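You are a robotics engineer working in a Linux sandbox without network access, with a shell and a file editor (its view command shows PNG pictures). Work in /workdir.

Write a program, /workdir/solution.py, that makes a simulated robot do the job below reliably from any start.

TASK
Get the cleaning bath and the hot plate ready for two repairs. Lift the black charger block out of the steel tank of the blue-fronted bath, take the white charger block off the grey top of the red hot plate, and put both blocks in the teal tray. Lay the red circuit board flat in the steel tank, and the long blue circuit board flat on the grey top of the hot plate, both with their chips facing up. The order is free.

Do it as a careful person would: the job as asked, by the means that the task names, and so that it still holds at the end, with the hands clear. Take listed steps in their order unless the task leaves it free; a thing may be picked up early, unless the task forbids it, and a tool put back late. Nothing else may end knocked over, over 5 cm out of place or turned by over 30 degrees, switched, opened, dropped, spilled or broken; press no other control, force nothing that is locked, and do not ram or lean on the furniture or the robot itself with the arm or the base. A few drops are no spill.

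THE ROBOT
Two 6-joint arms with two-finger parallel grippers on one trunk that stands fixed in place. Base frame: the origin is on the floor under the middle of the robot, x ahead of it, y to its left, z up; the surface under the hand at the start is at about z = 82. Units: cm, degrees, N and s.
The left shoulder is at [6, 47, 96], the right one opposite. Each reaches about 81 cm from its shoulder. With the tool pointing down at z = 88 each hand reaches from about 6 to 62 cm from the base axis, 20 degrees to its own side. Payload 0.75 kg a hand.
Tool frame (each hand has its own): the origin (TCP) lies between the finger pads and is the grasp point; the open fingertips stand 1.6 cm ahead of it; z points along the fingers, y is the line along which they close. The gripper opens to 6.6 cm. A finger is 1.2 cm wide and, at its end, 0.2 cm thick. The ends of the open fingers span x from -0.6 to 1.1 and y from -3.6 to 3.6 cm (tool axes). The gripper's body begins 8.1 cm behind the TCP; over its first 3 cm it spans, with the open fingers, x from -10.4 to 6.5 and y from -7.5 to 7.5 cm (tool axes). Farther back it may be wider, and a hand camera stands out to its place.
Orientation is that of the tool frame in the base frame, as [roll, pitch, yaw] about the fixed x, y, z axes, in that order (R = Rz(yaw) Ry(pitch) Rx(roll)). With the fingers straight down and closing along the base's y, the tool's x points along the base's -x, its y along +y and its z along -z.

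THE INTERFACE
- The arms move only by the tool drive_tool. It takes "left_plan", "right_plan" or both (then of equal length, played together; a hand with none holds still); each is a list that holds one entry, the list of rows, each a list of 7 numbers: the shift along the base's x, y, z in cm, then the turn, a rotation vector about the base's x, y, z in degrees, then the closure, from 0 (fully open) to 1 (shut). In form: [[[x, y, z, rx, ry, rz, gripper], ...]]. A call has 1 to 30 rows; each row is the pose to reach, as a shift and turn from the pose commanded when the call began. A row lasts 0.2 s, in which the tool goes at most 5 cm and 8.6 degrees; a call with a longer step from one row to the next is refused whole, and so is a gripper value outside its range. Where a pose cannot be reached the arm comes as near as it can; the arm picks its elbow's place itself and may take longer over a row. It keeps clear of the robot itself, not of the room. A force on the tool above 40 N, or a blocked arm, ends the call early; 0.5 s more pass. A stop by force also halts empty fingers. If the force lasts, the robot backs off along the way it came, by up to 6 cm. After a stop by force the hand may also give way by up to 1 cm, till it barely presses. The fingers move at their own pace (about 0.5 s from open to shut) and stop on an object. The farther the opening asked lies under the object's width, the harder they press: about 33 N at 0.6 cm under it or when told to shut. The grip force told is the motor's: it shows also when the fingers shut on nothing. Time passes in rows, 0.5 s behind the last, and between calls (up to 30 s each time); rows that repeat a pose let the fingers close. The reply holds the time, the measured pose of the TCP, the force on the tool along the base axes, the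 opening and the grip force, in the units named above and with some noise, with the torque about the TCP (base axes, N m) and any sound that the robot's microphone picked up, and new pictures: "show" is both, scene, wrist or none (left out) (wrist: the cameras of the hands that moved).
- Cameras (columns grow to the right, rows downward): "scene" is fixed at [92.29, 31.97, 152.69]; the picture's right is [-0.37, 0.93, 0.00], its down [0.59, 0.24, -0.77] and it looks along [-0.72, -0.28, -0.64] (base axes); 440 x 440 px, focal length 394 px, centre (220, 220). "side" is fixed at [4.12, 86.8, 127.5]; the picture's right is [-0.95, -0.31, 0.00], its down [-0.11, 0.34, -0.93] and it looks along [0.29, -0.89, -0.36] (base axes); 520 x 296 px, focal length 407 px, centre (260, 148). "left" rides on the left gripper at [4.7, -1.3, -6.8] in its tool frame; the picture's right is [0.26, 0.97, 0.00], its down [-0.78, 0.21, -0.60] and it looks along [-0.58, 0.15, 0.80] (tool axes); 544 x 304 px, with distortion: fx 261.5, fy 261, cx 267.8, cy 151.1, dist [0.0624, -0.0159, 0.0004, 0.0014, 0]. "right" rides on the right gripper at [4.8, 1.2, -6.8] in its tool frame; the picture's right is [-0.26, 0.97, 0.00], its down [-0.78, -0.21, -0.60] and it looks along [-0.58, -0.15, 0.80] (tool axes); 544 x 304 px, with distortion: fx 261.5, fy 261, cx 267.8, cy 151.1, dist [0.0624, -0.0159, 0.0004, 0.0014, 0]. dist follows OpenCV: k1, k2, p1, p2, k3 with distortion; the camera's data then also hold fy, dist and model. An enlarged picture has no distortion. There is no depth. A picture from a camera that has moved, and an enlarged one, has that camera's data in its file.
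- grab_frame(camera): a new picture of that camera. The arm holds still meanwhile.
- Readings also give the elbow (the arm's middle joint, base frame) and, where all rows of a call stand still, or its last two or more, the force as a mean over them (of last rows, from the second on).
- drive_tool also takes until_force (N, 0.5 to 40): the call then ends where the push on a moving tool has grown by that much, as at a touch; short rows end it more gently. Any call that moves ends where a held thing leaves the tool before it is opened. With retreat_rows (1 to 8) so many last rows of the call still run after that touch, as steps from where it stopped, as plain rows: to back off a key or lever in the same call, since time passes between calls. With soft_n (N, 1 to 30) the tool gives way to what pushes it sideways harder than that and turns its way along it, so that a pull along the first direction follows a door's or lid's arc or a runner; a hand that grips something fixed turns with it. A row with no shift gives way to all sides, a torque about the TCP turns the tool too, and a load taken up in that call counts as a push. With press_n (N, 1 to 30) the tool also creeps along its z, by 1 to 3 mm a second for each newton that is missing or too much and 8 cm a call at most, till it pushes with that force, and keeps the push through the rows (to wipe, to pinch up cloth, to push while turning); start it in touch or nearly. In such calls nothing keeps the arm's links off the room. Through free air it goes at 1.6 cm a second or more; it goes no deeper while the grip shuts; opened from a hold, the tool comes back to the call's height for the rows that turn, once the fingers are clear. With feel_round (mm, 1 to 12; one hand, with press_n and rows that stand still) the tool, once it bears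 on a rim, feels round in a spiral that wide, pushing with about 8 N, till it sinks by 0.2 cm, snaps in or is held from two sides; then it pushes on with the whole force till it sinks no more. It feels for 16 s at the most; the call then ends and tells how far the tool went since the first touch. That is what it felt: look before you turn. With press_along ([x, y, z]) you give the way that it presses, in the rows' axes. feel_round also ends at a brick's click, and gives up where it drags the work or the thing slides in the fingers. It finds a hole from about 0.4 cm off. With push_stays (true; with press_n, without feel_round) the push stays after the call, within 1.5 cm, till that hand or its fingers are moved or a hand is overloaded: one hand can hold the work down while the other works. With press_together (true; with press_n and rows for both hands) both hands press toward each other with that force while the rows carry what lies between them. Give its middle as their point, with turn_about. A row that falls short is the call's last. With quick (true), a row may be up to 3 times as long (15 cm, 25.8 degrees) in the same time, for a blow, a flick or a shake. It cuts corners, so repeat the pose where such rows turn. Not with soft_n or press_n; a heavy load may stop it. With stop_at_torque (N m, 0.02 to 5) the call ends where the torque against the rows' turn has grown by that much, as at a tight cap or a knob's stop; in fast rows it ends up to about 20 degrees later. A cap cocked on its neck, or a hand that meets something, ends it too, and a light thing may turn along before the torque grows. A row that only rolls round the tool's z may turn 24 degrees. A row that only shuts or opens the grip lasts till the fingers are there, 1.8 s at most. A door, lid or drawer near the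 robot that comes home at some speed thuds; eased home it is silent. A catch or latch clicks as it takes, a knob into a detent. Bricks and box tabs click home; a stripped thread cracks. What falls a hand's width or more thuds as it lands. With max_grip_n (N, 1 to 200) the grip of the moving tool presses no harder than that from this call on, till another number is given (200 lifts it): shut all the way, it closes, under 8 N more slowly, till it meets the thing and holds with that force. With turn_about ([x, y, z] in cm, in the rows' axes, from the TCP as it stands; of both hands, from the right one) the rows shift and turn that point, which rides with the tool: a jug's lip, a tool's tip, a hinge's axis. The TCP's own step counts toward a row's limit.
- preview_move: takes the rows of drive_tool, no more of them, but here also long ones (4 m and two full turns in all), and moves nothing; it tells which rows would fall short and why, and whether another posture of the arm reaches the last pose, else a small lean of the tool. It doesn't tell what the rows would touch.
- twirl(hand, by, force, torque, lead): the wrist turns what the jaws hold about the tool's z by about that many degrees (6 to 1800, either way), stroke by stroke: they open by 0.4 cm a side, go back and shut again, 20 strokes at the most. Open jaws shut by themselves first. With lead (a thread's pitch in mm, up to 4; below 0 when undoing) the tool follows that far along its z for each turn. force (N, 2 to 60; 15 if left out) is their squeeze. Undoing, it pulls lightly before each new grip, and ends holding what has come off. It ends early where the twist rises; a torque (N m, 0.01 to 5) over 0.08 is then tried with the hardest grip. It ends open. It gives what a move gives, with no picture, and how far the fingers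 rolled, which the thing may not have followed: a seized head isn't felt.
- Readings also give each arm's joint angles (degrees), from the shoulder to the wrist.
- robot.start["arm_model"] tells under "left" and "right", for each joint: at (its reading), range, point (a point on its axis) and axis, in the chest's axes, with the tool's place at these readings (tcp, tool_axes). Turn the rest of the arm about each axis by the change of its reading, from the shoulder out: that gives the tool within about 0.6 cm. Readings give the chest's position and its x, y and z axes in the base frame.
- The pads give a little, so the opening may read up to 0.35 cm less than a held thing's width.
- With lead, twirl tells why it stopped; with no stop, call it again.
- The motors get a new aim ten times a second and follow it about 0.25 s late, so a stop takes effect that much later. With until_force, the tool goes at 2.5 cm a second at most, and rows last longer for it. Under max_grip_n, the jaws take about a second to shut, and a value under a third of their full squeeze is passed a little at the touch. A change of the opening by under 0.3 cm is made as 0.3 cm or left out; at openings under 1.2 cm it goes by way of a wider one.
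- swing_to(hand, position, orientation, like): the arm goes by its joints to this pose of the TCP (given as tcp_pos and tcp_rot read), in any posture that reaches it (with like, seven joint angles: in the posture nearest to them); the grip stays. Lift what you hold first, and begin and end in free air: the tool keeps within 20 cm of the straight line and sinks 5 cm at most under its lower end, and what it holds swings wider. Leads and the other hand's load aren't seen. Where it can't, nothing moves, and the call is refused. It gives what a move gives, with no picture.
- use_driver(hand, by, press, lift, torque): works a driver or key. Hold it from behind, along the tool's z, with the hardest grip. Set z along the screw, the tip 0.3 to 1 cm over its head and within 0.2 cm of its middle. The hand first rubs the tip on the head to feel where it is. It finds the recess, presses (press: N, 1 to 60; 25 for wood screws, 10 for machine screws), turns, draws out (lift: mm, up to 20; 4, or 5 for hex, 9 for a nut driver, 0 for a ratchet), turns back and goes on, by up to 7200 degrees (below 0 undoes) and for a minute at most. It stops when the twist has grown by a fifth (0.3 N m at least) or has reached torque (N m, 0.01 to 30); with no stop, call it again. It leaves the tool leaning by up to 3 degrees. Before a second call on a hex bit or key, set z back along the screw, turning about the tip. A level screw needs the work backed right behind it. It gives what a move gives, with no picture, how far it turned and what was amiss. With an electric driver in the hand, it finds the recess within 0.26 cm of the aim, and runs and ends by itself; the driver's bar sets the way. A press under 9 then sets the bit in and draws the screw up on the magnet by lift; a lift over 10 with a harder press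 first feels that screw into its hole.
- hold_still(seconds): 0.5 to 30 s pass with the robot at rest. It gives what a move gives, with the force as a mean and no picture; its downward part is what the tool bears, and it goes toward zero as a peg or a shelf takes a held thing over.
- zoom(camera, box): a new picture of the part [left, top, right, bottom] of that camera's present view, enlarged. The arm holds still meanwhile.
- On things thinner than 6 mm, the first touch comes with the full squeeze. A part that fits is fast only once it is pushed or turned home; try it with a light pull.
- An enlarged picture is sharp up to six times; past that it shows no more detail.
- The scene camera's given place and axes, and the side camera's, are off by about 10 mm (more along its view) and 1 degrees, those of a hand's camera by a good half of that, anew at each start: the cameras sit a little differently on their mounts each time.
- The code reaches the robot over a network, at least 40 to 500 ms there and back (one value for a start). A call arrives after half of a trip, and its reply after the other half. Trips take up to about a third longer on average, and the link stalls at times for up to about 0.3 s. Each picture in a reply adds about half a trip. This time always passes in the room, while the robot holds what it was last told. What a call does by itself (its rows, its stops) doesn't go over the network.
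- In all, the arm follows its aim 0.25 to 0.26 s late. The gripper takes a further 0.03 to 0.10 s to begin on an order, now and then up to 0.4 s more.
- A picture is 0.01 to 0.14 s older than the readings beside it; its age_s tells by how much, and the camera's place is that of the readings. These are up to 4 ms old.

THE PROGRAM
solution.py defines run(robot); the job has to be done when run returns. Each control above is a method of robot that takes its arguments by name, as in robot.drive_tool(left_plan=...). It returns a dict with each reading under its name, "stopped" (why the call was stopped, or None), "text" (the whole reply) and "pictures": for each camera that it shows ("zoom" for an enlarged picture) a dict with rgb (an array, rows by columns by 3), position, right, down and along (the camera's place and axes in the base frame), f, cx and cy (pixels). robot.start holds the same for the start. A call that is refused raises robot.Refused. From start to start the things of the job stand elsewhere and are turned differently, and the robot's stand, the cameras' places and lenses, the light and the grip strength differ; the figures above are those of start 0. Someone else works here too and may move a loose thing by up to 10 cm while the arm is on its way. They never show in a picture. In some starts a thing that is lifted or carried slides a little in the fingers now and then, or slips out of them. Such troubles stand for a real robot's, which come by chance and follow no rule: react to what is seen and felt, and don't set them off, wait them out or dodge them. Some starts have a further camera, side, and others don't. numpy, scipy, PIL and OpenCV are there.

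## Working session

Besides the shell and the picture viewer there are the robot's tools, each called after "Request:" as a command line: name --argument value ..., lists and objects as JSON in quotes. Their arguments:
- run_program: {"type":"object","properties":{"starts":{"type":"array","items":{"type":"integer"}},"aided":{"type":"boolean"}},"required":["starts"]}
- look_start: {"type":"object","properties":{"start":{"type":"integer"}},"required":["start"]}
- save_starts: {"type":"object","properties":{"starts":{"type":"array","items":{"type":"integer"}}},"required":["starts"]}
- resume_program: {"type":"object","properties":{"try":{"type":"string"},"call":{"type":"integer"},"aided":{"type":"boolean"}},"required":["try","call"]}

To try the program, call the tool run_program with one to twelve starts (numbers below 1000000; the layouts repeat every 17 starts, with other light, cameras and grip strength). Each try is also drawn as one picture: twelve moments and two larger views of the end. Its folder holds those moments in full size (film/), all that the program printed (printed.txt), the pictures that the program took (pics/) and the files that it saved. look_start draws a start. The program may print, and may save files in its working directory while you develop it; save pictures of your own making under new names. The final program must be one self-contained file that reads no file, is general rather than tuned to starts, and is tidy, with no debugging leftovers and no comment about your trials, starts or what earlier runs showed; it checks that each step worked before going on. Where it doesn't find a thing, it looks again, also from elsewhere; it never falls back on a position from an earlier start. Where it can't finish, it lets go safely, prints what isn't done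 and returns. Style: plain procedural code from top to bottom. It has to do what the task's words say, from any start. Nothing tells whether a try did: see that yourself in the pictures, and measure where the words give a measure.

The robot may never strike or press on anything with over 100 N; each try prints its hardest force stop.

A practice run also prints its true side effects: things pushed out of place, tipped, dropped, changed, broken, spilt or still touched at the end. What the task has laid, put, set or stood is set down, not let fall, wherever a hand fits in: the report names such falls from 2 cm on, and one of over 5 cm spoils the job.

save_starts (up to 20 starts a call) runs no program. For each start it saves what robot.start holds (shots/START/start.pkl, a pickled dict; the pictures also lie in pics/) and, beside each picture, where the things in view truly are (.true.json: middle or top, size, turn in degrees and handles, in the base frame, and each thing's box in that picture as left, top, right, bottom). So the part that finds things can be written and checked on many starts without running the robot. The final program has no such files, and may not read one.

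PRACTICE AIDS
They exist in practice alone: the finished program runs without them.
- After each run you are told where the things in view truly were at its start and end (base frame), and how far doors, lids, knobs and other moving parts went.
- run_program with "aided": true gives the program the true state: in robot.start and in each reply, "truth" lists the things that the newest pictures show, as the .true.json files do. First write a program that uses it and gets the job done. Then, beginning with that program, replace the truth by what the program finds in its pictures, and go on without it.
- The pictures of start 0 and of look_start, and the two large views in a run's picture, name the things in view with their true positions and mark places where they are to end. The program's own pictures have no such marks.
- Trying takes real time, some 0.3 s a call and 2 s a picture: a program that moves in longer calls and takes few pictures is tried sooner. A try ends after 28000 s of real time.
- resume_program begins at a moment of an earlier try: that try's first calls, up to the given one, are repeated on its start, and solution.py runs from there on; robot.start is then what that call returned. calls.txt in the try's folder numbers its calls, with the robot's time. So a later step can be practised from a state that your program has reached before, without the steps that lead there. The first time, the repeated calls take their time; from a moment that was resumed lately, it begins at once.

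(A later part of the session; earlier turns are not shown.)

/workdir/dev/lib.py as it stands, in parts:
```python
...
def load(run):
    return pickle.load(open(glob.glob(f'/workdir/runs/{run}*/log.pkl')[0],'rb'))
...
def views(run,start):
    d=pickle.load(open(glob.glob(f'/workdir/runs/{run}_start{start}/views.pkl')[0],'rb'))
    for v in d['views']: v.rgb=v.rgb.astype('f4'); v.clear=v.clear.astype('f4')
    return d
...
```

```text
truly, at the start (base frame, cm): wall charger middle [36.6, 33.1, 92.5], turned -92.0 degrees; job tray middle [41.0, 5.0, 83.2], turned 0.0 degrees; wall charger middle [42.0, -28.1, 92.5], turned -75.0 degrees; logic board middle [27.2, 7.1, 82.2], turned -101.0 degrees; ultrasonic bath tank top [36.7, 33.0, 91.2], turned -90.0 degrees; logic board middle [27.2, -11.9, 82.2], turned 54.0 degrees; preheater plate top [39.0, -29.0, 91.2], turned -90.0 degrees; preheater middle [39.0, -29.0, 86.6], turned -90.0 degrees; preheater heat dial middle [28.9, -29.3, 85.6], turned to 0.0 degrees (shut 0.0, open 240.0); preheater power switch middle [29.6, -35.5, 86.0], turned to -12.0 degrees (shut -12.0, open 12.0); ultrasonic bath stop button middle [27.8, 25.4, 87.0], slid to -0.0 (shut 0.0, open 0.3); ultrasonic bath start button middle [27.8, 29.0, 87.0], slid to -0.0 (shut 0.0, open 0.3); tweezers middle [52.0, -18.0, 82.4], turned -80.0 degrees; ultrasonic bath middle [36.8, 33.0, 89.3], turned -90.0 degrees; mended lead right plug middle [53.0, -7.6, 82.6], turned -88.0 degrees; ultrasonic bath time dial middle [27.0, 34.0, 86.5], turned to 120.0 degrees (shut 0.0, open 240.0)
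truly, at the end (base frame, cm): wall charger middle [40.6, 8.7, 83.7], turned -129.0 degrees; job tray middle [41.0, 5.3, 83.2], turned 0.0 degrees; wall charger middle [23.6, -35.4, 111.9], turned -87.0 degrees; logic board middle [36.1, 32.8, 91.4], turned -90.0 degrees; ultrasonic bath tank top [36.7, 33.1, 91.2], turned -90.0 degrees; logic board middle [27.2, -11.9, 82.2], turned 54.0 degrees; preheater plate top [39.0, -29.0, 91.2], turned -90.0 degrees; ultrasonic bath time dial middle [27.0, 34.0, 86.5], turned to 120.0 degrees (shut 0.0, open 240.0); preheater heat dial middle [29.0, -29.3, 85.6], turned to 0.0 degrees (shut 0.0, open 240.0); ultrasonic bath middle [36.8, 33.1, 89.3], turned -90.0 degrees; preheater middle [39.0, -29.0, 86.6], turned -90.0 degrees; ultrasonic bath cord middle [43.9, 43.1, 83.4]; ultrasonic bath plug middle [43.6, 52.1, 84.2], turned -88.0 degrees; preheater cord middle [51.1, -33.8, 83.7]; screwdriver middle [50.7, -37.2, 82.6], turned 0.0 degrees; preheater plug middle [56.0, -39.0, 84.3], turned -90.0 degrees
truly, parts that move: preheater heat dial turns from 0 (shut) to 240 (open) degrees: 0 at the start, 0 to 0 on the way, 0 at the end; preheater power switch turns from -12 (shut) to 12 (open) degrees: -12 at the start, -12 to -12 on the way, -12 at the end; ultrasonic bath stop button slides from 0 (shut) to 3 (open) mm: -0 at the start, -0 to -0 on the way, -0 at the end; ultrasonic bath start button slides from 0 (shut) to 3 (open) mm: -0 at the start, -0 to -0 on the way, -0 at the end; ultrasonic bath time dial turns from 0 (shut) to 240 (open) degrees: 120 at the start, 120 to 120 on the way, 120 at the end; board holder screw knob turns from 0 (shut) to 630 (open) degrees: 0 at the start, 0 to 0 on the way, 0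 at the end; board holder jaw slides from 0 (shut) to 14 (open) mm: 0 at the start, 0 to 0 on the way, 0 at the end
                                                                                                                                                                                                                                                                                                                                                                                                                                                                                                                                                                                                                                                                                                                                                                                                                                                                                                                                                                                                                                                                                                                                                                                                                                                                                                                                                                                                                                                                                                                                                                                                                                                                                                                                                                                                                                                                                                                                                                                                                                                                                                                                                                                                                                                                                                                                                                            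                                                                                                                                     ['black charger:ok', 'red board:ok', 'white charger:FAILED'] 481 calls 83 pictures

start 9: the program ran to its end; ended at 415 s after 267 calls; force stops 1, the hardest at 46 N; side effects: none; picture: runs/010_start9/film.png
truly, at the start (base frame, cm): wall charger middle [41.6, 33.1, 92.5], turned -92.0 degrees; job tray middle [46.0, 5.0, 83.2], turned 0.0 degrees; wall charger middle [48.7, -28.1, 92.5], turned 157.0 degrees; logic board middle [31.8, 9.8, 82.2], turned 136.0 degrees; ultrasonic bath tank top [41.7, 33.1, 91.2], turned -90.0 degrees; logic board middle [33.1, -14.8, 82.2], turned 120.0 degrees; preheater plate top [44.0, -29.0, 91.2], turned -90.0 degrees; ultrasonic bath stop button middle [32.8, 25.4, 87.0], slid to -0.0 (shut 0.0, open 0.3); ultrasonic bath start button middle [32.8, 29.0, 87.0], slid to -0.0 (shut 0.0, open 0.3); ultrasonic bath time dial middle [32.0, 34.0, 86.5], turned to 120.0 degrees (shut 0.0, open 240.0); ultrasonic bath middle [41.7, 33.1, 89.3], turned -90.0 degrees; preheater heat dial middle [34.0, -29.3, 85.6], turned to 0.0 degrees (shut 0.0, open 240.0); mended lead left plug middle [57.0, 18.6, 82.6], turned -88.0 degrees; mended lead left half middle [57.1, 12.3, 82.4]; preheater middle [44.0, -29.0, 86.6], turned -90.0 degrees; preheater power switch middle [34.6, -35.5, 86.0], turned to -12.0 degrees (shut -12.0, open 12.0)
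truly, at the end (base frame, cm): wall charger middle [46.1, 8.5, 83.7], turned -131.0 degrees; job tray middle [46.0, 5.0, 83.2], turned 0.0 degrees; wall charger middle [45.9, 1.1, 83.7], turned 150.0 degrees; logic board middle [39.9, 32.7, 91.3], turned 90.0 degrees; ultrasonic bath tank top [41.7, 33.0, 91.2], turned -90.0 degrees; logic board middle [44.4, -29.1, 91.4], turned 101.0 degrees; preheater plate top [44.0, -29.0, 91.2], turned -90.0 degrees; ultrasonic bath time dial middle [32.0, 34.0, 86.5], turned to 120.0 degrees (shut 0.0, open 240.0); preheater power switch middle [34.6, -35.5, 86.0], turned to -12.0 degrees (shut -12.0, open 12.0); preheater heat dial middle [34.0, -29.3, 85.6], turned to 0.0 degrees (shut 0.0, open 240.0); ultrasonic bath middle [41.7, 33.0, 89.3], turned -90.0 degrees; preheater middle [44.0, -29.0, 86.6], turned -90.0 degrees; ultrasonic bath cord middle [48.8, 43.1, 83.3]; ultrasonic bath plug middle [48.4, 52.1, 84.2], turned -87.0 degrees; preheater cord middle [56.1, -33.8, 83.7]; screwdriver middle [55.7, -37.2, 82.6], turned 0.0 degrees
truly, parts that move: ultrasonic bath stop button slides from 0 (shut) to 3 (open) mm: -0 at the start, -0 to -0 on the way, -0 at the end; ultrasonic bath start button slides from 0 (shut) to 3 (open) mm: -0 at the start, -0 to -0 on the way, -0 at the end; ultrasonic bath time dial turns from 0 (shut) to 240 (open) degrees: 120 at the start, 120 to 120 on the way, 120 at the end; preheater heat dial turns from 0 (shut) to 240 (open) degrees: 0 at the start, 0 to 0 on the way, 0 at the end; preheater power switch turns from -12 (shut) to 12 (open) degrees: -12 at the start, -12 to -12 on the way, -12 at the end; board holder screw knob turns from 0 (shut) to 630 (open) degrees: 0 at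 the start, 0 to 0 on the way, 0 at the end; board holder jaw slides from 0 (shut) to 14 (open) mm: 0 at the start, 0 to 0 on the way, 0 at the end
                                                                                                                                                                                                                                                                                                                                                                                                                                                                                                                                                                                                                                                                                                                                                                                                                                                                                                                                                                                                                                                                                                                                                                                                                                                                                                                                                                                                                                                                                                                                                                                                                                                                                                                                                                                                                                                                                                                                                                                                                                                                                                                                                                                                                                                                                                                          ['black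 charger:ok', '! the held thing left the tool;', 'moved? red board', 'moved? red board', 'moved? red board', 'moved? red board', 'moved? red board', 'red board:ok', 'white charger:ok', '! the force on the tool passed ', 'blue board:ok'] 267 calls 68 pictures

start 11: the program ran to its end; ended at 357 s after 227 calls; force stops 0; side effects: none; picture: runs/010_start11/film.png
truly, at the start (base frame, cm): wall charger middle [36.6, 33.1, 92.5], turned -92.0 degrees; job tray middle [43.3, 6.3, 83.4], turned 179.0 degrees; wall charger middle [44.3, -31.2, 92.5], turned 165.0 degrees; logic board middle [28.2, 8.6, 82.2], turned -13.0 degrees; ultrasonic bath tank top [36.7, 33.1, 91.2], turned -90.0 degrees; logic board middle [29.6, -8.0, 82.2], turned -42.0 degrees; preheater plate top [39.0, -29.0, 91.2], turned -90.0 degrees; preheater middle [39.0, -29.0, 86.6], turned -90.0 degrees; preheater heat dial middle [29.0, -29.3, 85.6], turned to 0.0 degrees (shut 0.0, open 240.0); ultrasonic bath stop button middle [27.8, 25.4, 87.0], slid to -0.0 (shut 0.0, open 0.3); mended lead right plug middle [53.0, -7.6, 82.6], turned -88.0 degrees; tweezers middle [52.0, -18.0, 82.4], turned -80.0 degrees; ultrasonic bath start button middle [27.8, 29.0, 87.0], slid to -0.0 (shut 0.0, open 0.3); mended lead right half middle [52.9, -1.3, 82.4]; pry tool middle [56.0, -18.9, 82.3], turned -94.0 degrees; sleeved splice middle [52.5, 5.5, 82.6], turned -88.0 degrees
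truly, at the end (base frame, cm): wall charger middle [42.9, 9.7, 83.8], turned -131.0 degrees; job tray middle [43.2, 6.2, 83.4], turned 179.0 degrees; wall charger middle [42.7, 1.9, 83.8], turned 159.0 degrees; logic board middle [36.4, 32.6, 91.4], turned 91.0 degrees; ultrasonic bath tank top [36.7, 33.1, 91.2], turned -90.0 degrees; logic board middle [38.8, -29.0, 91.4], turned -70.0 degrees; preheater plate top [39.0, -29.0, 91.2], turned -90.0 degrees; preheater power switch middle [29.6, -35.5, 86.0], turned to -12.0 degrees (shut -12.0, open 12.0); preheater heat dial middle [29.0, -29.3, 85.6], turned to 0.0 degrees (shut 0.0, open 240.0); ultrasonic bath middle [36.7, 33.1, 89.3], turned -90.0 degrees; preheater middle [39.0, -29.0, 86.6], turned -90.0 degrees; ultrasonic bath cord middle [43.7, 43.0, 83.0]; ultrasonic bath plug middle [42.8, 52.2, 84.1], turned -86.0 degrees; preheater cord middle [51.1, -33.8, 83.7]; screwdriver middle [50.7, -37.2, 82.6], turned 0.0 degrees; preheater plug middle [56.1, -39.0, 84.3], turned -90.0 degrees
truly, parts that move: preheater heat dial turns from 0 (shut) to 240 (open) degrees: 0 at the start, 0 to 0 on the way, 0 at the end; ultrasonic bath stop button slides from 0 (shut) to 3 (open) mm: -0 at the start, -0 to -0 on the way, -0 at the end; ultrasonic bath start button slides from 0 (shut) to 3 (open) mm: -0 at the start, -0 to -0 on the way, -0 at the end; ultrasonic bath time dial turns from 0 (shut) to 240 (open) degrees: 120 at the start, 120 to 120 on the way, 120 at the end; preheater power switch turns from -12 (shut) to 12 (open) degrees: -12 at the start, -12 to -12 on the way, -12 at the end; board holder screw knob turns from 0 (shut) to 630 (open) degrees: 0 at the start, 0 to 0 on the way, 0 at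 the end; board holder jaw slides from 0 (shut) to 14 (open) mm: 0 at the start, 0 to 0 on the way, 0 at the end
                                                                                                                                                                                                                                                                                                                                                                                                                                                                                                                                                                                                                                                                                                                                                                                                                                                                                                                                                                                                                                                                                                                                                                                                                                                                                                                                                                                                                                                                                                                                                                                                                                                                                                                                                                                                                                                                                                                                                                                                                                                                                                                                                                                                                                                                                                                                                                               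                                                                                     ['moved? black charger', 'slid', 'black charger:ok', 'red board:ok', 'white charger:ok', 'blue board:ok'] 227 calls 54 pictures

start 12: the program ran to its end; ended at 701 s after 375 calls; force stops 0; side effects: charger main was dragged, not carried; picture: runs/010_start12/film.png
truly, at the start (base frame, cm): wall charger middle [36.6, 33.1, 92.5], turned -92.0 degrees; job tray middle [42.2, 10.5, 83.4], turned -5.0 degrees; wall charger middle [39.5, -25.6, 92.5], turned 154.0 degrees; logic board middle [26.0, 2.6, 82.2], turned 3.0 degrees; ultrasonic bath tank top [36.7, 33.0, 91.2], turned -90.0 degrees; logic board middle [27.1, -12.5, 82.2], turned 100.0 degrees; preheater plate top [39.0, -29.0, 91.2], turned -90.0 degrees; ultrasonic bath stop button middle [27.8, 25.4, 87.0], slid to -0.0 (shut 0.0, open 0.3); ultrasonic bath start button middle [27.8, 29.0, 87.0], slid to -0.0 (shut 0.0, open 0.3); preheater heat dial middle [28.9, -29.3, 85.6], turned to 0.0 degrees (shut 0.0, open 240.0); preheater middle [39.0, -29.0, 86.6], turned -90.0 degrees; ultrasonic bath middle [36.8, 33.0, 89.3], turned -90.0 degrees; ultrasonic bath time dial middle [27.0, 34.0, 86.5], turned to 120.0 degrees (shut 0.0, open 240.0); preheater power switch middle [29.6, -35.5, 86.0], turned to -12.0 degrees (shut -12.0, open 12.0); mended lead right plug middle [53.0, -7.6, 82.6], turned -88.0 degrees; tweezers middle [52.0, -18.0, 82.4], turned -80.0 degrees
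truly, at the end (base frame, cm): wall charger middle [42.1, 10.8, 83.8], turned -133.0 degrees; job tray middle [42.2, 10.5, 83.4], turned -5.0 degrees; wall charger middle [37.4, -25.2, 92.5], turned 154.0 degrees; logic board middle [36.5, 33.5, 91.4], turned 92.0 degrees; ultrasonic bath tank top [36.7, 33.1, 91.2], turned -90.0 degrees; logic board middle [27.1, -12.5, 82.2], turned 100.0 degrees; preheater plate top [39.0, -29.0, 91.2], turned -90.0 degrees; preheater power switch middle [29.6, -35.5, 86.0], turned to -12.0 degrees (shut -12.0, open 12.0); ultrasonic bath middle [36.8, 33.1, 89.3], turned -90.0 degrees; preheater heat dial middle [29.0, -29.3, 85.6], turned to 0.0 degrees (shut 0.0, open 240.0); preheater middle [39.0, -29.0, 86.6], turned -90.0 degrees; ultrasonic bath cord middle [43.9, 43.1, 83.4]; ultrasonic bath plug middle [43.6, 52.1, 84.2], turned -88.0 degrees; preheater cord middle [51.1, -33.8, 83.7]; screwdriver middle [50.7, -37.2, 82.6], turned 0.0 degrees; preheater plug middle [56.0, -39.0, 84.3], turned -90.0 degrees
truly, parts that move: ultrasonic bath stop button slides from 0 (shut) to 3 (open) mm: -0 at the start, -0 to -0 on the way, -0 at the end; ultrasonic bath start button slides from 0 (shut) to 3 (open) mm: -0 at the start, -0 to -0 on the way, -0 at the end; preheater heat dial turns from 0 (shut) to 240 (open) degrees: 0 at the start, 0 to 0 on the way, 0 at the end; ultrasonic bath time dial turns from 0 (shut) to 240 (open) degrees: 120 at the start, 120 to 120 on the way, 120 at the end; preheater power switch turns from -12 (shut) to 12 (open) degrees: -12 at the start, -12 to -12 on the way, -12 at the end; board holder screw knob turns from 0 (shut) to 630 (open) degrees: 0 at the start, 0 to 0 on the way, 0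 at the end; board holder jaw slides from 0 (shut) to 14 (open) mm: 0 at the start, 0 to 0 on the way, 0 at the end
                                                                                                                                                                                                                                                                                                                                                                                                                                                                                                                                                                                                                                                                                                                                                                                                                                                                                                                                                                                                                                                                                                                                                                                                                                                                                                                                                                                                                                                                                                                                                                                                                                                                                                                                                                                                                                                                                                                                                                                                                                                                                                                                                                                                                                                                                                                                                                            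                                     ['black charger:ok', 'red board:ok', 'slid', 'slid', 'slid', 'slid', 'slid', 'slid', 'slid', 'slid', 'slid', 'slid', 'slid', 'slid', 'white charger:FAILED'] 375 calls 89 pictures

start 13: the program ran to its end; ended at 425 s after 239 calls; force stops 0; side effects: none; picture: runs/010_start13/film.png
truly, at the start (base frame, cm): wall charger middle [36.6, 33.1, 92.5], turned -92.0 degrees; job tray middle [41.0, 5.0, 83.2], turned 0.0 degrees; wall charger middle [35.1, -24.8, 92.5], turned 114.0 degrees; logic board middle [27.3, 11.6, 82.2], turned 71.0 degrees; ultrasonic bath tank top [36.7, 33.1, 91.2], turned -90.0 degrees; logic board middle [38.8, -13.1, 82.2], turned 47.0 degrees; preheater plate top [39.0, -29.0, 91.2], turned -90.0 degrees; ultrasonic bath middle [36.7, 33.1, 89.3], turned -90.0 degrees; ultrasonic bath start button middle [27.8, 29.0, 87.0], slid to -0.0 (shut 0.0, open 0.3); ultrasonic bath time dial middle [27.0, 34.0, 86.5], turned to 120.0 degrees (shut 0.0, open 240.0); mended lead left plug middle [52.0, 18.6, 82.6], turned -88.0 degrees; mended lead left half middle [52.1, 12.3, 82.4]; preheater heat dial middle [29.0, -29.3, 85.6], turned to 0.0 degrees (shut 0.0, open 240.0); preheater middle [39.0, -29.0, 86.6], turned -90.0 degrees; sleeved splice middle [52.5, 5.5, 82.6], turned -88.0 degrees; ultrasonic bath cord middle [43.9, 43.1, 83.3]
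truly, at the end (base frame, cm): wall charger middle [40.3, 8.6, 83.7], turned -133.0 degrees; job tray middle [40.8, 4.8, 83.2], turned -1.0 degrees; wall charger middle [41.0, 0.9, 83.7], turned 157.0 degrees; logic board middle [36.7, 32.9, 91.4], turned 96.0 degrees; ultrasonic bath tank top [36.7, 33.1, 91.2], turned -90.0 degrees; logic board middle [39.6, -28.9, 91.4], turned 27.0 degrees; preheater plate top [39.0, -29.0, 91.2], turned -90.0 degrees; ultrasonic bath time dial middle [27.0, 34.0, 86.5], turned to 120.0 degrees (shut 0.0, open 240.0); ultrasonic bath start button middle [27.8, 29.0, 87.0], slid to -0.0 (shut 0.0, open 0.3); preheater power switch middle [29.6, -35.5, 86.0], turned to -12.0 degrees (shut -12.0, open 12.0); ultrasonic bath middle [36.8, 33.1, 89.3], turned -90.0 degrees; preheater heat dial middle [29.0, -29.3, 85.6], turned to 0.0 degrees (shut 0.0, open 240.0); preheater middle [39.0, -29.0, 86.6], turned -90.0 degrees; ultrasonic bath cord middle [43.9, 43.1, 83.3]; ultrasonic bath plug middle [43.5, 52.1, 84.2], turned -87.0 degrees; preheater cord middle [51.1, -33.8, 83.7]
truly, parts that move: ultrasonic bath start button slides from 0 (shut) to 3 (open) mm: -0 at the start, -0 to -0 on the way, -0 at the end; ultrasonic bath time dial turns from 0 (shut) to 240 (open) degrees: 120 at the start, 120 to 120 on the way, 120 at the end; preheater heat dial turns from 0 (shut) to 240 (open) degrees: 0 at the start, 0 to 0 on the way, 0 at the end; preheater power switch turns from -12 (shut) to 12 (open) degrees: -12 at the start, -12 to -12 on the way, -12 at the end; ultrasonic bath stop button slides from 0 (shut) to 3 (open) mm: -0 at the start, -0 to -0 on the way, -0 at the end; board holder screw knob turns from 0 (shut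) to 630 (open) degrees: 0 at the start, 0 to 0 on the way, 0 at the end; board holder jaw slides from 0 (shut) to 14 (open) mm: 0 at the start, 0 to 0 on the way, 0 at the end
                                                                                                                                                                                                                                                                                                                                                                                                                                                                                                                                                                                                                                                                                                                                                                                                                                                                                                                                                                                                                                                                                                                                                                                                                                                                                                                                                                                                                                                                                                                                                                                                                                                                                                                                                                                                                                                                                                                                                                                                                                                                                                                                                                                                                                                                                                               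                                                                                                                                                  ['black charger:ok', '! the held thing left the tool;', 'red board:ok', 'white charger:ok', 'blue board:ok'] 239 calls 52 pictures

start 14: the program ran to its end; ended at 427 s after 225 calls; force stops 0; side effects: none; picture: runs/010_start14/film.png
truly, at the start (base frame, cm): wall charger middle [41.6, 33.1, 92.5], turned -92.0 degrees; job tray middle [46.0, 5.0, 83.2], turned 0.0 degrees; wall charger middle [45.8, -32.5, 92.5], turned 24.0 degrees; logic board middle [34.1, 6.8, 82.2], turned -156.0 degrees; ultrasonic bath tank top [41.7, 33.1, 91.2], turned -90.0 degrees; logic board middle [43.0, -11.4, 82.2], turned 53.0 degrees; preheater plate top [44.0, -29.0, 91.2], turned -90.0 degrees; ultrasonic bath stop button middle [32.8, 25.4, 87.0], slid to -0.0 (shut 0.0, open 0.3); preheater heat dial middle [34.0, -29.3, 85.6], turned to 0.0 degrees (shut 0.0, open 240.0); ultrasonic bath start button middle [32.8, 29.0, 87.0], slid to -0.0 (shut 0.0, open 0.3); preheater middle [44.0, -29.0, 86.6], turned -90.0 degrees; ultrasonic bath middle [41.7, 33.1, 89.3], turned -90.0 degrees; preheater power switch middle [34.6, -35.5, 86.0], turned to -12.0 degrees (shut -12.0, open 12.0); ultrasonic bath time dial middle [32.0, 34.0, 86.5], turned to 120.0 degrees (shut 0.0, open 240.0); mended lead left half middle [57.1, 12.3, 82.4]; mended lead left plug middle [57.0, 18.6, 82.6], turned -88.0 degrees
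truly, at the end (base frame, cm): wall charger middle [45.5, 8.3, 83.7], turned -131.0 degrees; job tray middle [46.0, 5.0, 83.2], turned 0.0 degrees; wall charger middle [44.7, -0.2, 83.7], turned 13.0 degrees; logic board middle [41.6, 32.9, 91.4], turned -88.0 degrees; ultrasonic bath tank top [41.7, 33.1, 91.2], turned -90.0 degrees; logic board middle [44.1, -28.9, 91.4], turned 31.0 degrees; preheater plate top [44.0, -29.0, 91.2], turned -90.0 degrees; ultrasonic bath time dial middle [32.0, 34.0, 86.5], turned to 120.0 degrees (shut 0.0, open 240.0); preheater power switch middle [34.6, -35.5, 86.0], turned to -12.0 degrees (shut -12.0, open 12.0); ultrasonic bath middle [41.7, 33.1, 89.3], turned -90.0 degrees; preheater heat dial middle [34.0, -29.3, 85.6], turned to 0.0 degrees (shut 0.0, open 240.0); preheater middle [44.0, -29.0, 86.6], turned -90.0 degrees; ultrasonic bath cord middle [48.9, 43.1, 83.4]; ultrasonic bath plug middle [48.5, 52.1, 84.2], turned -88.0 degrees; preheater cord middle [56.1, -33.8, 83.7]; screwdriver middle [55.7, -37.2, 82.6], turned 0.0 degrees
truly, parts that move: ultrasonic bath stop button slides from 0 (shut) to 3 (open) mm: -0 at the start, -0 to -0 on the way, -0 at the end; preheater heat dial turns from 0 (shut) to 240 (open) degrees: 0 at the start, 0 to 0 on the way, 0 at the end; ultrasonic bath start button slides from 0 (shut) to 3 (open) mm: -0 at the start, -0 to -0 on the way, -0 at the end; preheater power switch turns from -12 (shut) to 12 (open) degrees: -12 at the start, -12 to -12 on the way, -12 at the end; ultrasonic bath time dial turns from 0 (shut) to 240 (open) degrees: 120 at the start, 120 to 120 on the way, 120 at the end; board holder screw knob turns from 0 (shut) to 630 (open) degrees: 0 at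 the start, 0 to 0 on the way, 0 at the end; board holder jaw slides from 0 (shut) to 14 (open) mm: 0 at the start, 0 to 0 on the way, 0 at the end
                                                                                                                                                                                                                                                                                                                                                                                                                                                                                                                                                                                                                                                                                                                                                                                                                                                                                                                                                                                                                                                                                                                                                                                                                                                                                                                                                                                                                                                                                                                                                                                                                                                                                                                                                                                                                                                                                                                                                                                                                                                                                                                                                                                                                                                                                                                                            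                                                                                                                                                        ['black charger:ok', 'red board:ok', 'white charger:ok', 'blue board:ok'] 225 calls 50 pictures
```

```bash
cd /workdir && cat > dev/lg.sh <<'E'
# usage: lg.sh RUN START FROMPATTERN N
grep -v "^ *$" /workdir/runs/$1_start$2/printed.txt | cut -c1-${5:-170} | awk -v p="$3" '$0~p{f=1} f' | head -${4:-60}
E
sh dev/lg.sh 010 5 "DELIVERED black" 36; python3 - <<'E'
import pickle
exec(open('/workdir/dev/off.py').read())
d=pickle.load(open('/workdir/runs/010_start5/views.pkl','rb'))
for c,r,kw in d['log']:
    if r['stopped']:
        h=list(kw)[0].split('_')[0]; print(np.array(kw[h+'_plan'][0])); print(r['text'][-200:], r[h+'_tcp_pos'])
E
```

```text
[140   244] DELIVERED black charger (42.9,10.2,82.4|-42)
[141   247]     travel left (28.1,14.4,95.0|-56) -> (28.1,14.4,95.0|-56) err [-0.07  0.12 -0.58  0.64  1.59  0.01] gap 6.6
[143   249]   find red board v[39] r14 1.02/1.00 (30.5,10.8,82.0|95) 0.1s
[143   249] grip 4.5 (array([0., 0., 0.]), np.float64(180.0), np.float64(0.0)) 5.699999999999999 0.0s
[144   251]     travel left (30.5,10.8,89.5|-85) -> (30.5,10.8,89.5|-85) err [-0.05  0.26  0.58 -0.12  1.1   0.37] gap 6.6
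[145   254]     steer (30.5,10.8,87.0|-85) err [ 0.02 -0.14  0.11 -0.63 -0.   -0.27] F [2.6, -1.4, 6.0]
[146   254]   find red board v[40] r2.0 0.69/0.62 (30.3,10.8,82.0|95) 0.0s
[147   256]     steer (30.3,10.8,84.7|-85) err [ 0.06 -0.02  0.06  0.24  0.12 -0.34] F [2.0, -1.2, 5.7]
[148   256]   find red board v[41] r2.0 0.75/0.65 (30.3,10.6,82.0|94) 0.0s
[149   258]     opening 5.7 gap 5.7 0.0 (30.4,10.8,84.7|-85)
[150   259]     steer (30.3,10.6,83.7|-86) err [ 0.05  0.04  0.05 -0.15 -0.19  0.51] F [2.8, -1.3, 5.9]
[151   260]     steer (30.3,10.6,82.9|-86) err [-0.13  0.11 -0.09  0.42  0.28 -0.21] F [-0.6, 2.2, 4.2]
[151   260]     touch from (30.2,10.7,82.8|-86) err [-0.13  0.11 -0.09  0.42  0.28 -0.21] F [-0.6, 2.2, 4.2]
[154   264]     touched at (30.3,10.5,82.1|-87) F [-1.4, 3.5, 13.9]
[155   266]     squeezed 4.5 32.1 (30.1,10.5,82.1|-87) F [2.7, -4.9, 15.7]
[155   266] put red board grip [-0.12  0.    0.  ] cost 1.6
[156   270] !! TEXT ['heard: thud, thud, thud', 'stopped in row 14 (left hand): the held thing left the tool; the commanded pose is now the measured one']
red board: the left hand was stopped: stopped in row 14 (left hand): the held thing left the tool; the commanded pose is now the measured one
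[157   272]     opening 5.6 gap 5.64 0.0 (34.4,24.0,100.0|-34)
[159   275]     opening 6.6 gap 6.6 0.0 (34.5,23.9,105.8|-34)
[159   275] let go
[160   277]     travel left (31.1,26.7,95.0|-39) -> (31.1,26.7,100.0|-39) err [ 0.11 -0.08 -0.22  0.3   0.55  0.41] gap 6.6
[162   279]   find red board v[42] r14 0.00/0.00 None 0.1s
[163   282]     travel left (30.4,22.5,95.0|21) -> (30.4,22.5,100.0|21) err [-0.04  0.21  0.48  0.62 -0.55 -0.46] gap 6.6
[165   283]   find red board v[43] r14 0.16/0.42 (26.7,26.4,82.0|-50) 0.1s
[166   288]     travel left (35.0,28.2,95.0|-99) -> (35.0,28.2,100.0|-99) err [-0.23 -0.1   0.51 -0.53  0.72 -0.08] gap 6.6
[168   290]   find red board v[44] r14 0.00/0.00 None 0.1s
[169   293]     travel left (26.4,12.2,95.0|-32) -> (26.4,12.2,95.0|-32) err [ 0.04  0.02  0.62 -0.32 -0.82 -0.1 ] gap 6.6
[171   295]   find red board v[45] r14 0.00/0.00 None 0.1s
[172   299]     travel left (47.4,12.5,95.4|-144) -> (47.4,12.5,95.4|-144) err [-0.21 -0.04 -0.06  0.06  1.56  0.03] gap 6.6
[174   301]   find red board v[46] r14 0.27/0.33 (57.5,8.1,82.0|-162) 0.1s
[175   306]     travel left (25.9,-2.9,95.0|-15) -> (25.9,-2.9,95.0|-15) err [ 0.1   0.22 -0.13  0.5  -0.57 -0.26] gap 6.6
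[177   307]   find red board v[47] r14 0.00/0.00 None 0.1s
[178   311]     travel left (42.8,1.9,94.1|-78) -> (42.8,1.9,94.1|-78) err [-0.11  0.09 -0.21 -0.2   0.2   0.03] gap 6.6
[180   312]   find red board v[48] r14 0.20/0.40 (53.9,8.4,82.0|-65) 0.1s
[181   316]     travel left (27.1,25.0,95.0|-46) -> (27.1,25.0,100.0|-46) err [ 0.07 -0.22 -0.18  0.38  0.51 -0.41] gap 6.6
[[ 0.11  0.22  1.66 -0.48  0.93  0.55  0.45]
 [ 0.1   0.22  2.85 -0.49  0.95  0.5   0.45]
 [ 0.09  0.21  6.26 -0.52  0.99  0.35  0.45]
 [ 0.07  0.19  9.67 -0.55  1.04  0.2   0.45]
 [ 0.05  0.18 13.07 -0.58  1.08  0.05  0.45]
 [ 0.04  0.17 16.48 -0.61  1.12 -0.1   0.45]
 [ 0.68  2.11 19.27 -0.55  1.15  7.2   0.45]
 [ 1.33  4.05 19.39 -0.49  1.17 14.64  0.45]
 [ 1.97  6.   19.38 -0.43  1.2  22.08  0.45]
 [ 2.61  7.96 19.37 -0.38  1.22 29.51  0.45]
 [ 3.24  9.92 19.37 -0.33  1.24 36.94  0.45]
 [ 3.87 11.88 19.37 -0.28  1.27 44.37  0.45]
 [ 4.49 13.85 19.37 -0.24  1.3  51.8   0.45]
 [ 5.1  15.81 19.36 -0.2   1.33 59.22  0.45]
 [ 5.71 17.78 19.36 -0.16  1.37 66.64  0.45]
 [ 6.31 19.75 19.37 -0.13  1.4  74.06  0.45]
 [ 6.9  21.72 19.37 -0.1   1.45 81.48  0.45]
 [ 7.49 23.69 19.36 -0.07  1.49 88.9   0.45]
 [ 7.49 23.69 18.99 -0.07  1.49 88.92  0.45]
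 [ 7.49 23.7  16.75 -0.06  1.46 89.04  0.45]
 [ 7.49 23.71 14.5  -0.05  1.44 89.15  0.45]
 [ 7.49 23.72 12.71 -0.03  1.41 89.24  0.45]
 [ 7.49 23.73 11.61 -0.02  1.38 89.3   0.45]
 [ 7.5  23.74 11.01 -0.02  1.37 89.33  0.45]
 [ 7.5  23.74 11.01 -0.02  1.37 89.33  0.45]]
, 96.02]
chest axes: [[1.0, 0.0, 0.0], [0.0, 1.0, 0.0], [0.0, 0.0, 1.0]]
heard: thud, thud, thud
stopped in row 14 (left hand): the held thing left the tool; the commanded pose is now the measured one [34.41, 23.53, 101.62]
```

View /workdir/runs/010_start5/film.png

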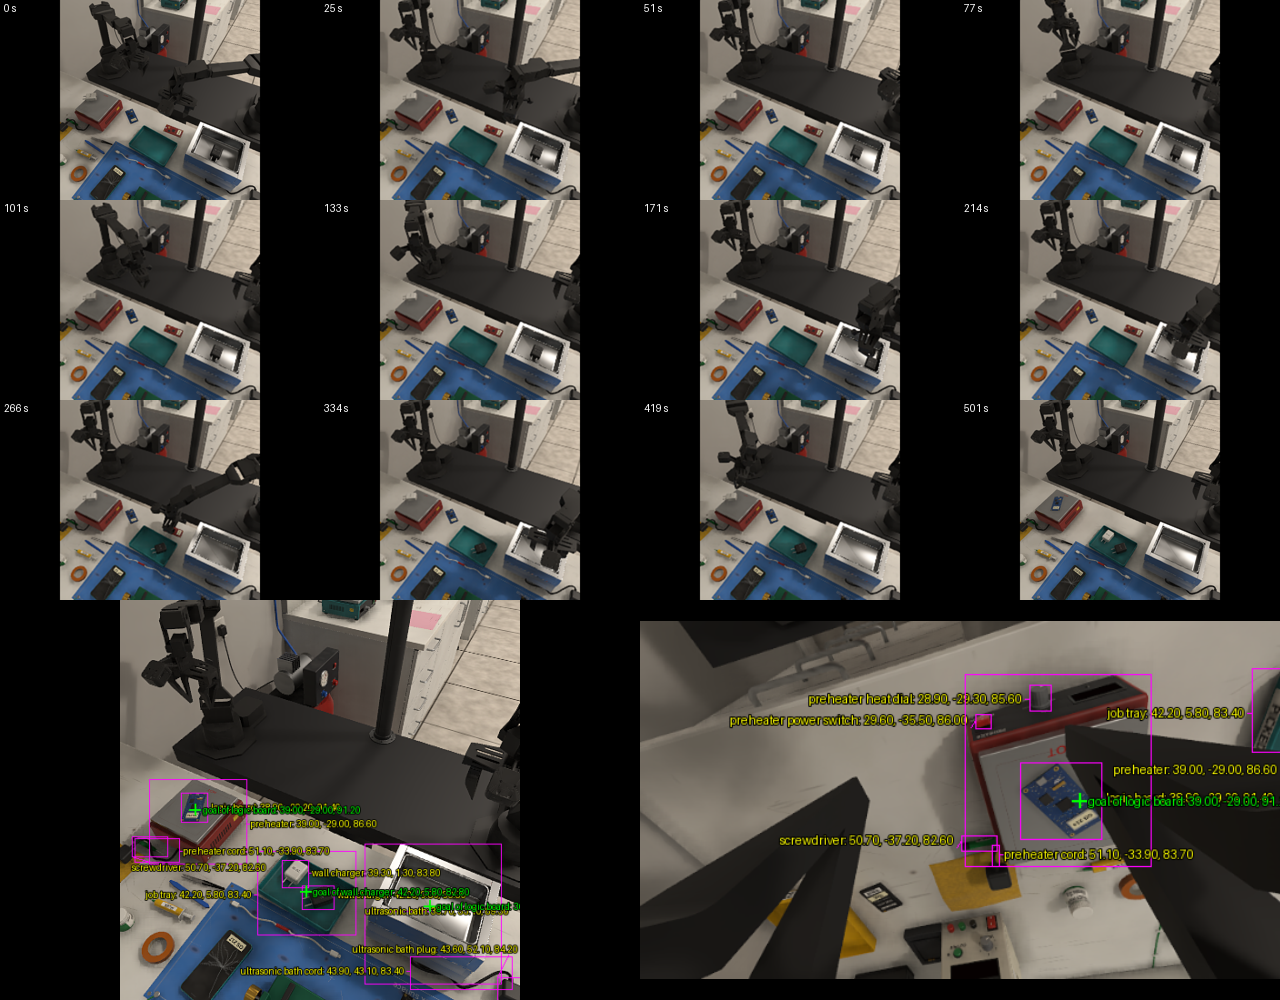

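```bash
cd /workdir && cat > dev/stops.py <<'E'
import pickle,sys,glob
exec(open('/workdir/dev/off.py').read())
for f in sorted(glob.glob(f'/workdir/runs/{sys.argv[1]}_start*/views.pkl')):
    d=pickle.load(open(f,'rb')); prev=None
    for c,r,kw in d['log']:
        h=list(kw)[0].split('_')[0]
        if r['stopped']:
            print(f.split('/')[-2],c,h,'t',round(r['clock']-prev['clock'],1),'rows',len(kw[h+'_plan'][0]),r['stopped'][8:70],'from',prev[h+'_tcp_pos'],'to',r[h+'_tcp_pos'],'gap',prev[h+'_finger_gap'],r[h+'_finger_gap'],[l for l in r['text'].split('\n') if 'heard' in l])
        prev=r
E
python3 dev/stops.py 010; sh dev/lg.sh 010 4 "DELIVERED white" 16;  sh dev/lg.sh 010 8 "DELIVERED red" 40 | grep -v steer
```

```text
010_start13 124 left t 5.5 rows 22 in row 22 (left hand): the held thing left the tool; the comma from [27.84, 10.97, 83.58] to [36.87, 32.76, 94.25] gap 4.5 3.51 []
010_start2 206 right t 3.2 rows 20 in row 10 (right hand): the held thing left the tool; the comm from [27.57, -8.05, 83.94] to [34.2, -20.21, 96.12] gap 4.48 3.51 []
010_start2 227 right t 1.6 rows 7 in row 4 (right hand): the force on the tool passed its limit  from [27.19, -14.54, 83.88] to [26.96, -14.99, 83.83] gap 6.59 4.59 []
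010_start5 156 left t 4.0 rows 25 in row 14 (left hand): the held thing left the tool; the comma from [29.75, 9.93, 83.74] to [34.41, 23.53, 101.62] gap 4.5 3.54 ['heard: thud, thud, thud']
010_start9 122 left t 5.8 rows 23 in row 23 (left hand): the held thing left the tool; the comma from [32.65, 10.79, 83.57] to [42.27, 33.03, 94.1] gap 4.49 3.53 []
010_start9 240 right t 1.6 rows 4 in row 4 (right hand): the force on the tool passed its limit  from [33.64, -14.68, 85.96] to [33.88, -14.52, 85.95] gap 6.6 6.6 []
[168   303] DELIVERED white charger (39.8,-5.7,82.4|22)
[169   306]     travel right (28.5,-19.3,95.0|51) -> (28.5,-19.3,95.0|51) err [-0.05 -0.07 -0.42 -0.39  1.53 -0.08] gap 6.59
[171   308]   find blue board v[40] r14 0.86/0.97 (31.2,-15.9,82.0|-25) 0.1s
[171   308] grip 3.1 (array([-2.,  0.,  0.]), np.float64(180.0), np.float64(0.0)) 6.6 0.0s
[172   312]     travel right (29.4,-15.0,89.5|155) -> (29.4,-15.0,89.5|155) err [-0.27 -0.39  0.49 -1.15  1.53 -0.26] gap 6.59
[173   315]     steer (29.4,-15.0,87.0|155) err [ 0.31  0.3   0.29  0.37 -0.13 -0.11] F [2.4, 3.5, 7.0]
[174   315]   find blue board v[41] r2.0 0.52/0.55 (30.9,-16.2,82.0|-23) 0.0s
[175   317]     steer (29.0,-15.4,84.7|157) err [ 0.05 -0.01  0.03 -0.04 -0.09 -0.32] F [2.5, 2.1, 6.1]
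[176   317]   find blue board v[42] r2.0 0.43/0.57 (30.9,-16.2,82.0|-23) 0.0s
[176   317] NOT CONFIRMED blue board
[177   322]     travel right (28.2,-19.5,95.0|51) -> (28.2,-19.5,95.0|51) err [-0.17  0.09 -0.38 -0.33  1.45  0.42] gap 6.59
[179   324]   find blue board v[43] r14 0.88/1.00 (31.2,-16.0,82.0|-23) 0.1s
[179   324] grip 2.8 (array([-2.,  0.,  0.]), np.float64(180.0), np.float64(0.0)) 6.6 0.0s
[180   328]     travel right (29.3,-15.2,89.5|157) -> (29.3,-15.2,89.5|157) err [-0.28 -0.46  0.42 -1.45  1.62 -0.75] gap 6.59
[181   331]     steer (29.3,-15.2,87.0|157) err [ 0.35  0.34  0.35  0.86 -0.59  0.48] F [3.5, 3.0, 7.0]
[182   331]   find blue board v[44] r2.0 0.53/0.57 (30.9,-16.3,82.0|-27) 0.0s
[137   209] DELIVERED red board (36.0,31.5,91.2|-3)
[138   212]     travel left (22.0,36.0,110.0|-0) -> (22.0,36.0,110.0|-0) err [ 0.16  0.03  0.28 -0.59 -0.08 -0.09] gap 6.58
[139   215]     travel right (32.3,-7.6,104.0|56) -> (32.3,-7.6,104.0|56) err [ 0.01 -0.21  0.24  0.36  0.86 -0.2 ] gap 6.6
[141   216]   find tray v[35] r14 0.72/0.88 (40.3,2.0,82.0|-3) 0.1s
[142   219]     travel right (34.0,-31.8,106.3|29) -> (34.0,-31.8,106.3|29) err [ 0.38  0.4  -0.22  0.52  1.2   0.01] gap 6.6
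[144   221]   find white charger v[36] r14 0.75/1.00 (40.5,-28.9,91.2|9) 1.3s
[144   221] grip 3.0 (array([0.  , 0.  , 0.45]), np.float64(-0.0), np.float64(0.0)) 6.6 3.2s
[145   227]     travel right (40.5,-28.9,100.8|9) -> (40.5,-28.9,100.8|9) err [ 0.01  0.12  0.67  0.94 -0.2   0.19] gap 6.6
[147   229]   find white charger v[37] r2.0 0.86/0.84 (40.5,-28.6,91.2|-168) 0.1s
[149   231]   find white charger v[38] r2.0 0.69/0.92 (40.6,-28.6,91.2|-169) 0.1s
[149   231]     opening 6.6 gap 6.6 0.0 (40.5,-28.6,95.8|11)
[153   238]     squeezed 3.91 31.1 (40.7,-28.4,91.8|11) F [5.6, 3.1, 11.0]
[153   238] put white charger grip [0.15 0.   0.64] cost 2.9
[154   242]     touch from (38.7,-2.9,86.4|47) err [-0.07 -0.07  0.47  0.64  0.45 -0.11] F [2.2, 2.6, 4.8]
[157   245]     touched at (38.8,-2.8,85.6|47) F [-4.2, -4.7, 6.9]
[157   245]     carried 2.55
white charger: the white charger met something on its way down
[158   250]     touch from (40.6,-28.5,95.0|11) err [-0.1   0.09  0.21  0.68  0.29  0.28] F [5.6, 4.2, 3.5]
[165   257]     touched at (40.6,-28.6,91.9|11) F [-7.2, -4.6, -0.8]
[165   257]     carried 0.07
[166   258]     opening 5.0 gap 4.99 0.1 (40.5,-28.6,91.9|11)
[168   262]     opening 6.6 gap 6.6 0.1 (40.6,-28.6,97.2|11)
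[168   262] let go
[169   264]     travel right (32.6,-9.0,104.0|55) -> (32.6,-9.0,104.0|55) err [ 0.03 -0.18  0.09  0.15  0.89 -0.2 ] gap 6.6
[171   266]   find tray v[39] r14 0.70/0.88 (40.3,2.3,82.0|-3) 0.1s
[172   269]     travel right (36.7,-30.6,106.3|28) -> (36.7,-30.6,106.3|28) err [ 0.27  0.23 -0.33  0.62  1.24 -0.03] gap 6.6
[174   270]   find white charger v[40] r14 0.77/1.00 (40.4,-28.8,91.2|12) 1.3s
[174   270] grip 3.0 (array([0.  , 0.  , 0.45]), np.float64(-0.0), np.float64(0.0)) 6.6 3.4s
[175   276]     travel right (40.4,-28.8,100.8|12) -> (40.4,-28.8,100.8|12) err [-0.08  0.02  0.56  0.91 -0.23  0.31] gap 6.6
[177   279]   find white charger v[41] r2.0 0.89/0.82 (40.4,-28.6,91.2|-169) 0.1s
[179   280]   find white charger v[42] r2.0 0.73/0.90 (40.5,-28.6,91.2|-169) 0.1s
[179   280]     opening 6.6 gap 6.6 0.1 (40.5,-28.5,96.1|11)
```

```bash
cd /workdir && sh dev/lg.sh 010 12 "DELIVERED red" 50 | grep -v "steer\|travel"; sh dev/lg.sh 010 9 "DELIVERED black" 80 | grep -v "steer\|travel"
```

```text
[157   277] DELIVERED red board (36.5,33.8,91.2|-177)
[161   285]   find tray v[41] r14 0.72/0.88 (42.0,11.2,82.0|-7) 0.1s
[164   290]   find white charger v[42] r14 0.81/1.00 (40.5,-23.4,91.2|-120) 1.1s
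[164   290] grip 16.9 (array([0.  , 0.  , 0.45]), np.float64(-0.0), np.float64(25.0)) 6.6 5.4s
[164   290] slide 0.7 (40.5,-23.4,93.8|30) [-2.  0.  0.] 0.2s
[167   301]   find white charger v[43] r2.0 0.84/0.72 (40.1,-23.5,91.2|-119) 0.1s
[169   303]   find white charger v[44] r2.0 0.83/0.95 (40.2,-23.6,91.2|-120) 0.1s
[170   306]     opening 0.0 gap 0.0 25.7 (40.2,-23.5,95.8|30)
[176   317]     opening 6.6 gap 6.6 0.0 (38.1,-23.7,99.5|30)
[179   321]   find tray v[45] r14 0.71/0.88 (42.0,11.5,82.0|-7) 0.1s
[182   326]   find white charger v[46] r14 0.87/1.00 (37.3,-23.8,91.2|-119) 1.2s
[182   326] grip 18.2 (array([0.7 , 0.  , 0.45]), np.float64(-0.0), np.float64(25.0)) 6.6 4.6s
[182   326] slide 0.7 (37.3,-23.8,93.8|30) [-1.73  1.    0.  ] 0.2s
[185   336]   find white charger v[47] r2.0 0.85/0.81 (37.3,-23.9,91.2|-119) 0.1s
[187   339]   find white charger v[48] r2.0 0.85/0.93 (37.4,-24.0,91.2|-120) 0.1s
[188   341]     opening 0.0 gap 0.0 26.1 (37.3,-23.8,95.9|30)
[194   352]     opening 6.6 gap 6.6 0.1 (35.5,-23.0,99.2|30)
[197   356]   find tray v[49] r14 0.72/0.88 (42.0,11.2,82.0|-7) 0.1s
[200   361]   find white charger v[50] r14 0.85/1.00 (34.7,-22.7,91.2|-118) 1.1s
[200   361] grip inf None None 3.7s
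[200   361] slide 0.7 (34.7,-22.7,93.8|30) [2. 0. 0.] 0.1s
[203   370]   find white charger v[51] r2.0 0.82/0.81 (34.7,-22.8,91.2|-119) 0.1s
[205   373]   find white charger v[52] r2.0 0.80/0.95 (34.7,-22.9,91.2|-118) 0.1s
[206   375]     opening 0.0 gap 0.0 25.7 (34.7,-22.8,95.8|29)
[212   386]     opening 6.6 gap 6.6 0.1 (36.6,-22.9,99.1|30)
[108   172] DELIVERED black charger (46.9,8.9,82.4|-42)
[111   176]   find red board v[30] r14 0.90/0.97 (32.5,10.4,82.0|-133) 0.1s
[111   176] grip 2.6 (array([0., 0., 0.]), np.float64(180.0), np.float64(0.0)) 6.6 0.1s
[114   183]   find red board v[31] r2.0 0.75/0.68 (32.5,10.7,82.0|-133) 0.0s
[116   186]   find red board v[32] r2.0 0.71/0.68 (32.5,10.9,82.0|-133) 0.0s
[116   186]     opening 6.6 gap 6.6 0.1 (32.5,10.6,84.8|47)
[118   188]     touch from (32.6,11.0,82.9|47) err [ 0.03  0.13  0.02 -0.08 -0.   -0.02] F [3.4, -2.7, 6.1]
[120   190]     touched at (32.6,10.9,82.7|47) F [-2.6, 4.3, 12.8]
[121   193]     squeezed 4.49 31.8 (32.8,10.8,82.6|47) F [-2.7, 4.1, 6.8]
[121   193] put red board grip [-0.12  0.    0.  ] cost 1.9
[122   198] !! TEXT ['stopped in row 23 (left hand): the held thing left the tool; the commanded pose is now the measured one']
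red board: the left hand was stopped: stopped in row 23 (left hand): the held thing left the tool; the commanded pose is now the measured one
[123   200]     opening 5.6 gap 5.64 0.0 (41.9,33.5,92.8|2)
[125   204]     opening 6.6 gap 6.6 0.1 (41.8,33.5,97.7|2)
[125   204] let go
[128   208]   find red board v[33] r14 0.82/1.00 (41.6,32.9,91.2|-180) 0.2s
[128   208] grip 1.7 (array([0., 0., 0.]), np.float64(180.0), np.float64(0.0)) 6.6 0.0s
[131   212]   find red board v[34] r2.0 0.60/0.72 (40.7,35.4,91.2|90) 0.0s
[131   212] NOT CONFIRMED red board
[134   215]   find red board v[35] r14 0.77/1.00 (41.4,32.9,91.2|-180) 0.2s
[134   215] grip 1.7 (array([0., 0., 0.]), np.float64(180.0), np.float64(0.0)) 6.6 0.0s
[137   220]   find red board v[36] r2.0 0.62/0.72 (43.4,33.0,91.2|-0) 0.0s
[139   222]   find red board v[37] r2.0 0.59/0.55 (40.8,35.4,91.2|86) 0.0s
[139   222] NOT CONFIRMED red board
[142   225]   find red board v[38] r14 0.84/0.72 (41.7,32.9,91.2|-180) 0.2s
[145   230]   find red board v[39] r14 0.84/1.00 (41.7,32.9,91.2|-180) 0.2s
[145   230] grip 1.7 (array([0., 0., 0.]), np.float64(180.0), np.float64(0.0)) 6.6 0.0s
[148   234]   find red board v[40] r2.0 0.61/0.72 (43.4,33.0,91.2|-0) 0.0s
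[150   237]   find red board v[41] r2.0 0.59/0.75 (42.2,35.2,91.2|96) 0.0s
[150   237] NOT CONFIRMED red board
[153   240]   find red board v[42] r14 0.85/0.72 (41.7,32.9,91.2|-180) 0.2s
[156   244]   find red board v[43] r14 0.85/1.00 (41.7,32.9,91.2|-180) 0.2s
[156   244] grip 1.7 (array([0., 0., 0.]), np.float64(180.0), np.float64(0.0)) 6.6 0.0s
[159   249]   find red board v[44] r2.0 0.60/0.72 (43.4,33.0,91.2|-0) 0.1s
[161   252]   find red board v[45] r2.0 0.59/0.55 (40.8,35.4,91.2|86) 0.0s
[161   252] NOT CONFIRMED red board
[164   255]   find red board v[46] r14 0.84/0.72 (41.7,32.9,91.2|-180) 0.2s
[167   259]   find red board v[47] r14 0.82/1.00 (41.6,32.9,91.2|178) 0.2s
[167   259] grip 1.9 (array([0., 0., 0.]), np.float64(180.0), np.float64(0.0)) 6.6 0.0s
[170   264]   find red board v[48] r2.0 0.61/0.72 (43.4,32.9,91.2|-2) 0.0s
[172   266]   find red board v[49] r2.0 0.56/0.72 (44.2,33.0,91.2|179) 0.0s
[172   266]     opening 6.6 gap 6.6 0.1 (43.0,32.8,93.6|-2)
[174   269]     touch from (44.8,32.8,92.4|-1) err [ 0.52 -0.15  0.33 -0.53 -0.95 -0.07] F [2.3, -1.4, 5.7]
[176   271]     touched at (44.9,32.8,91.7|-1) F [4.2, -2.1, 13.9]
[177   273]     squeezed 4.51 30.1 (45.1,33.4,91.7|-1) F [0.3, 4.2, 10.6]
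[177   273] put red board grip [-0.85  0.    0.  ] cost 0.8
[178   276]     touch from (42.8,33.3,92.8|2) err [ 0.18 -0.12  0.68 -0.74 -0.98  0.02] F [3.0, -1.0, 6.0]
[181   280]     touched at (43.1,33.2,92.0|2) F [-8.6, 3.9, 4.6]
[181   280]     carried 0.8
[182   281]     opening 5.6 gap 5.59 0.0 (43.1,33.3,92.0|2)
```

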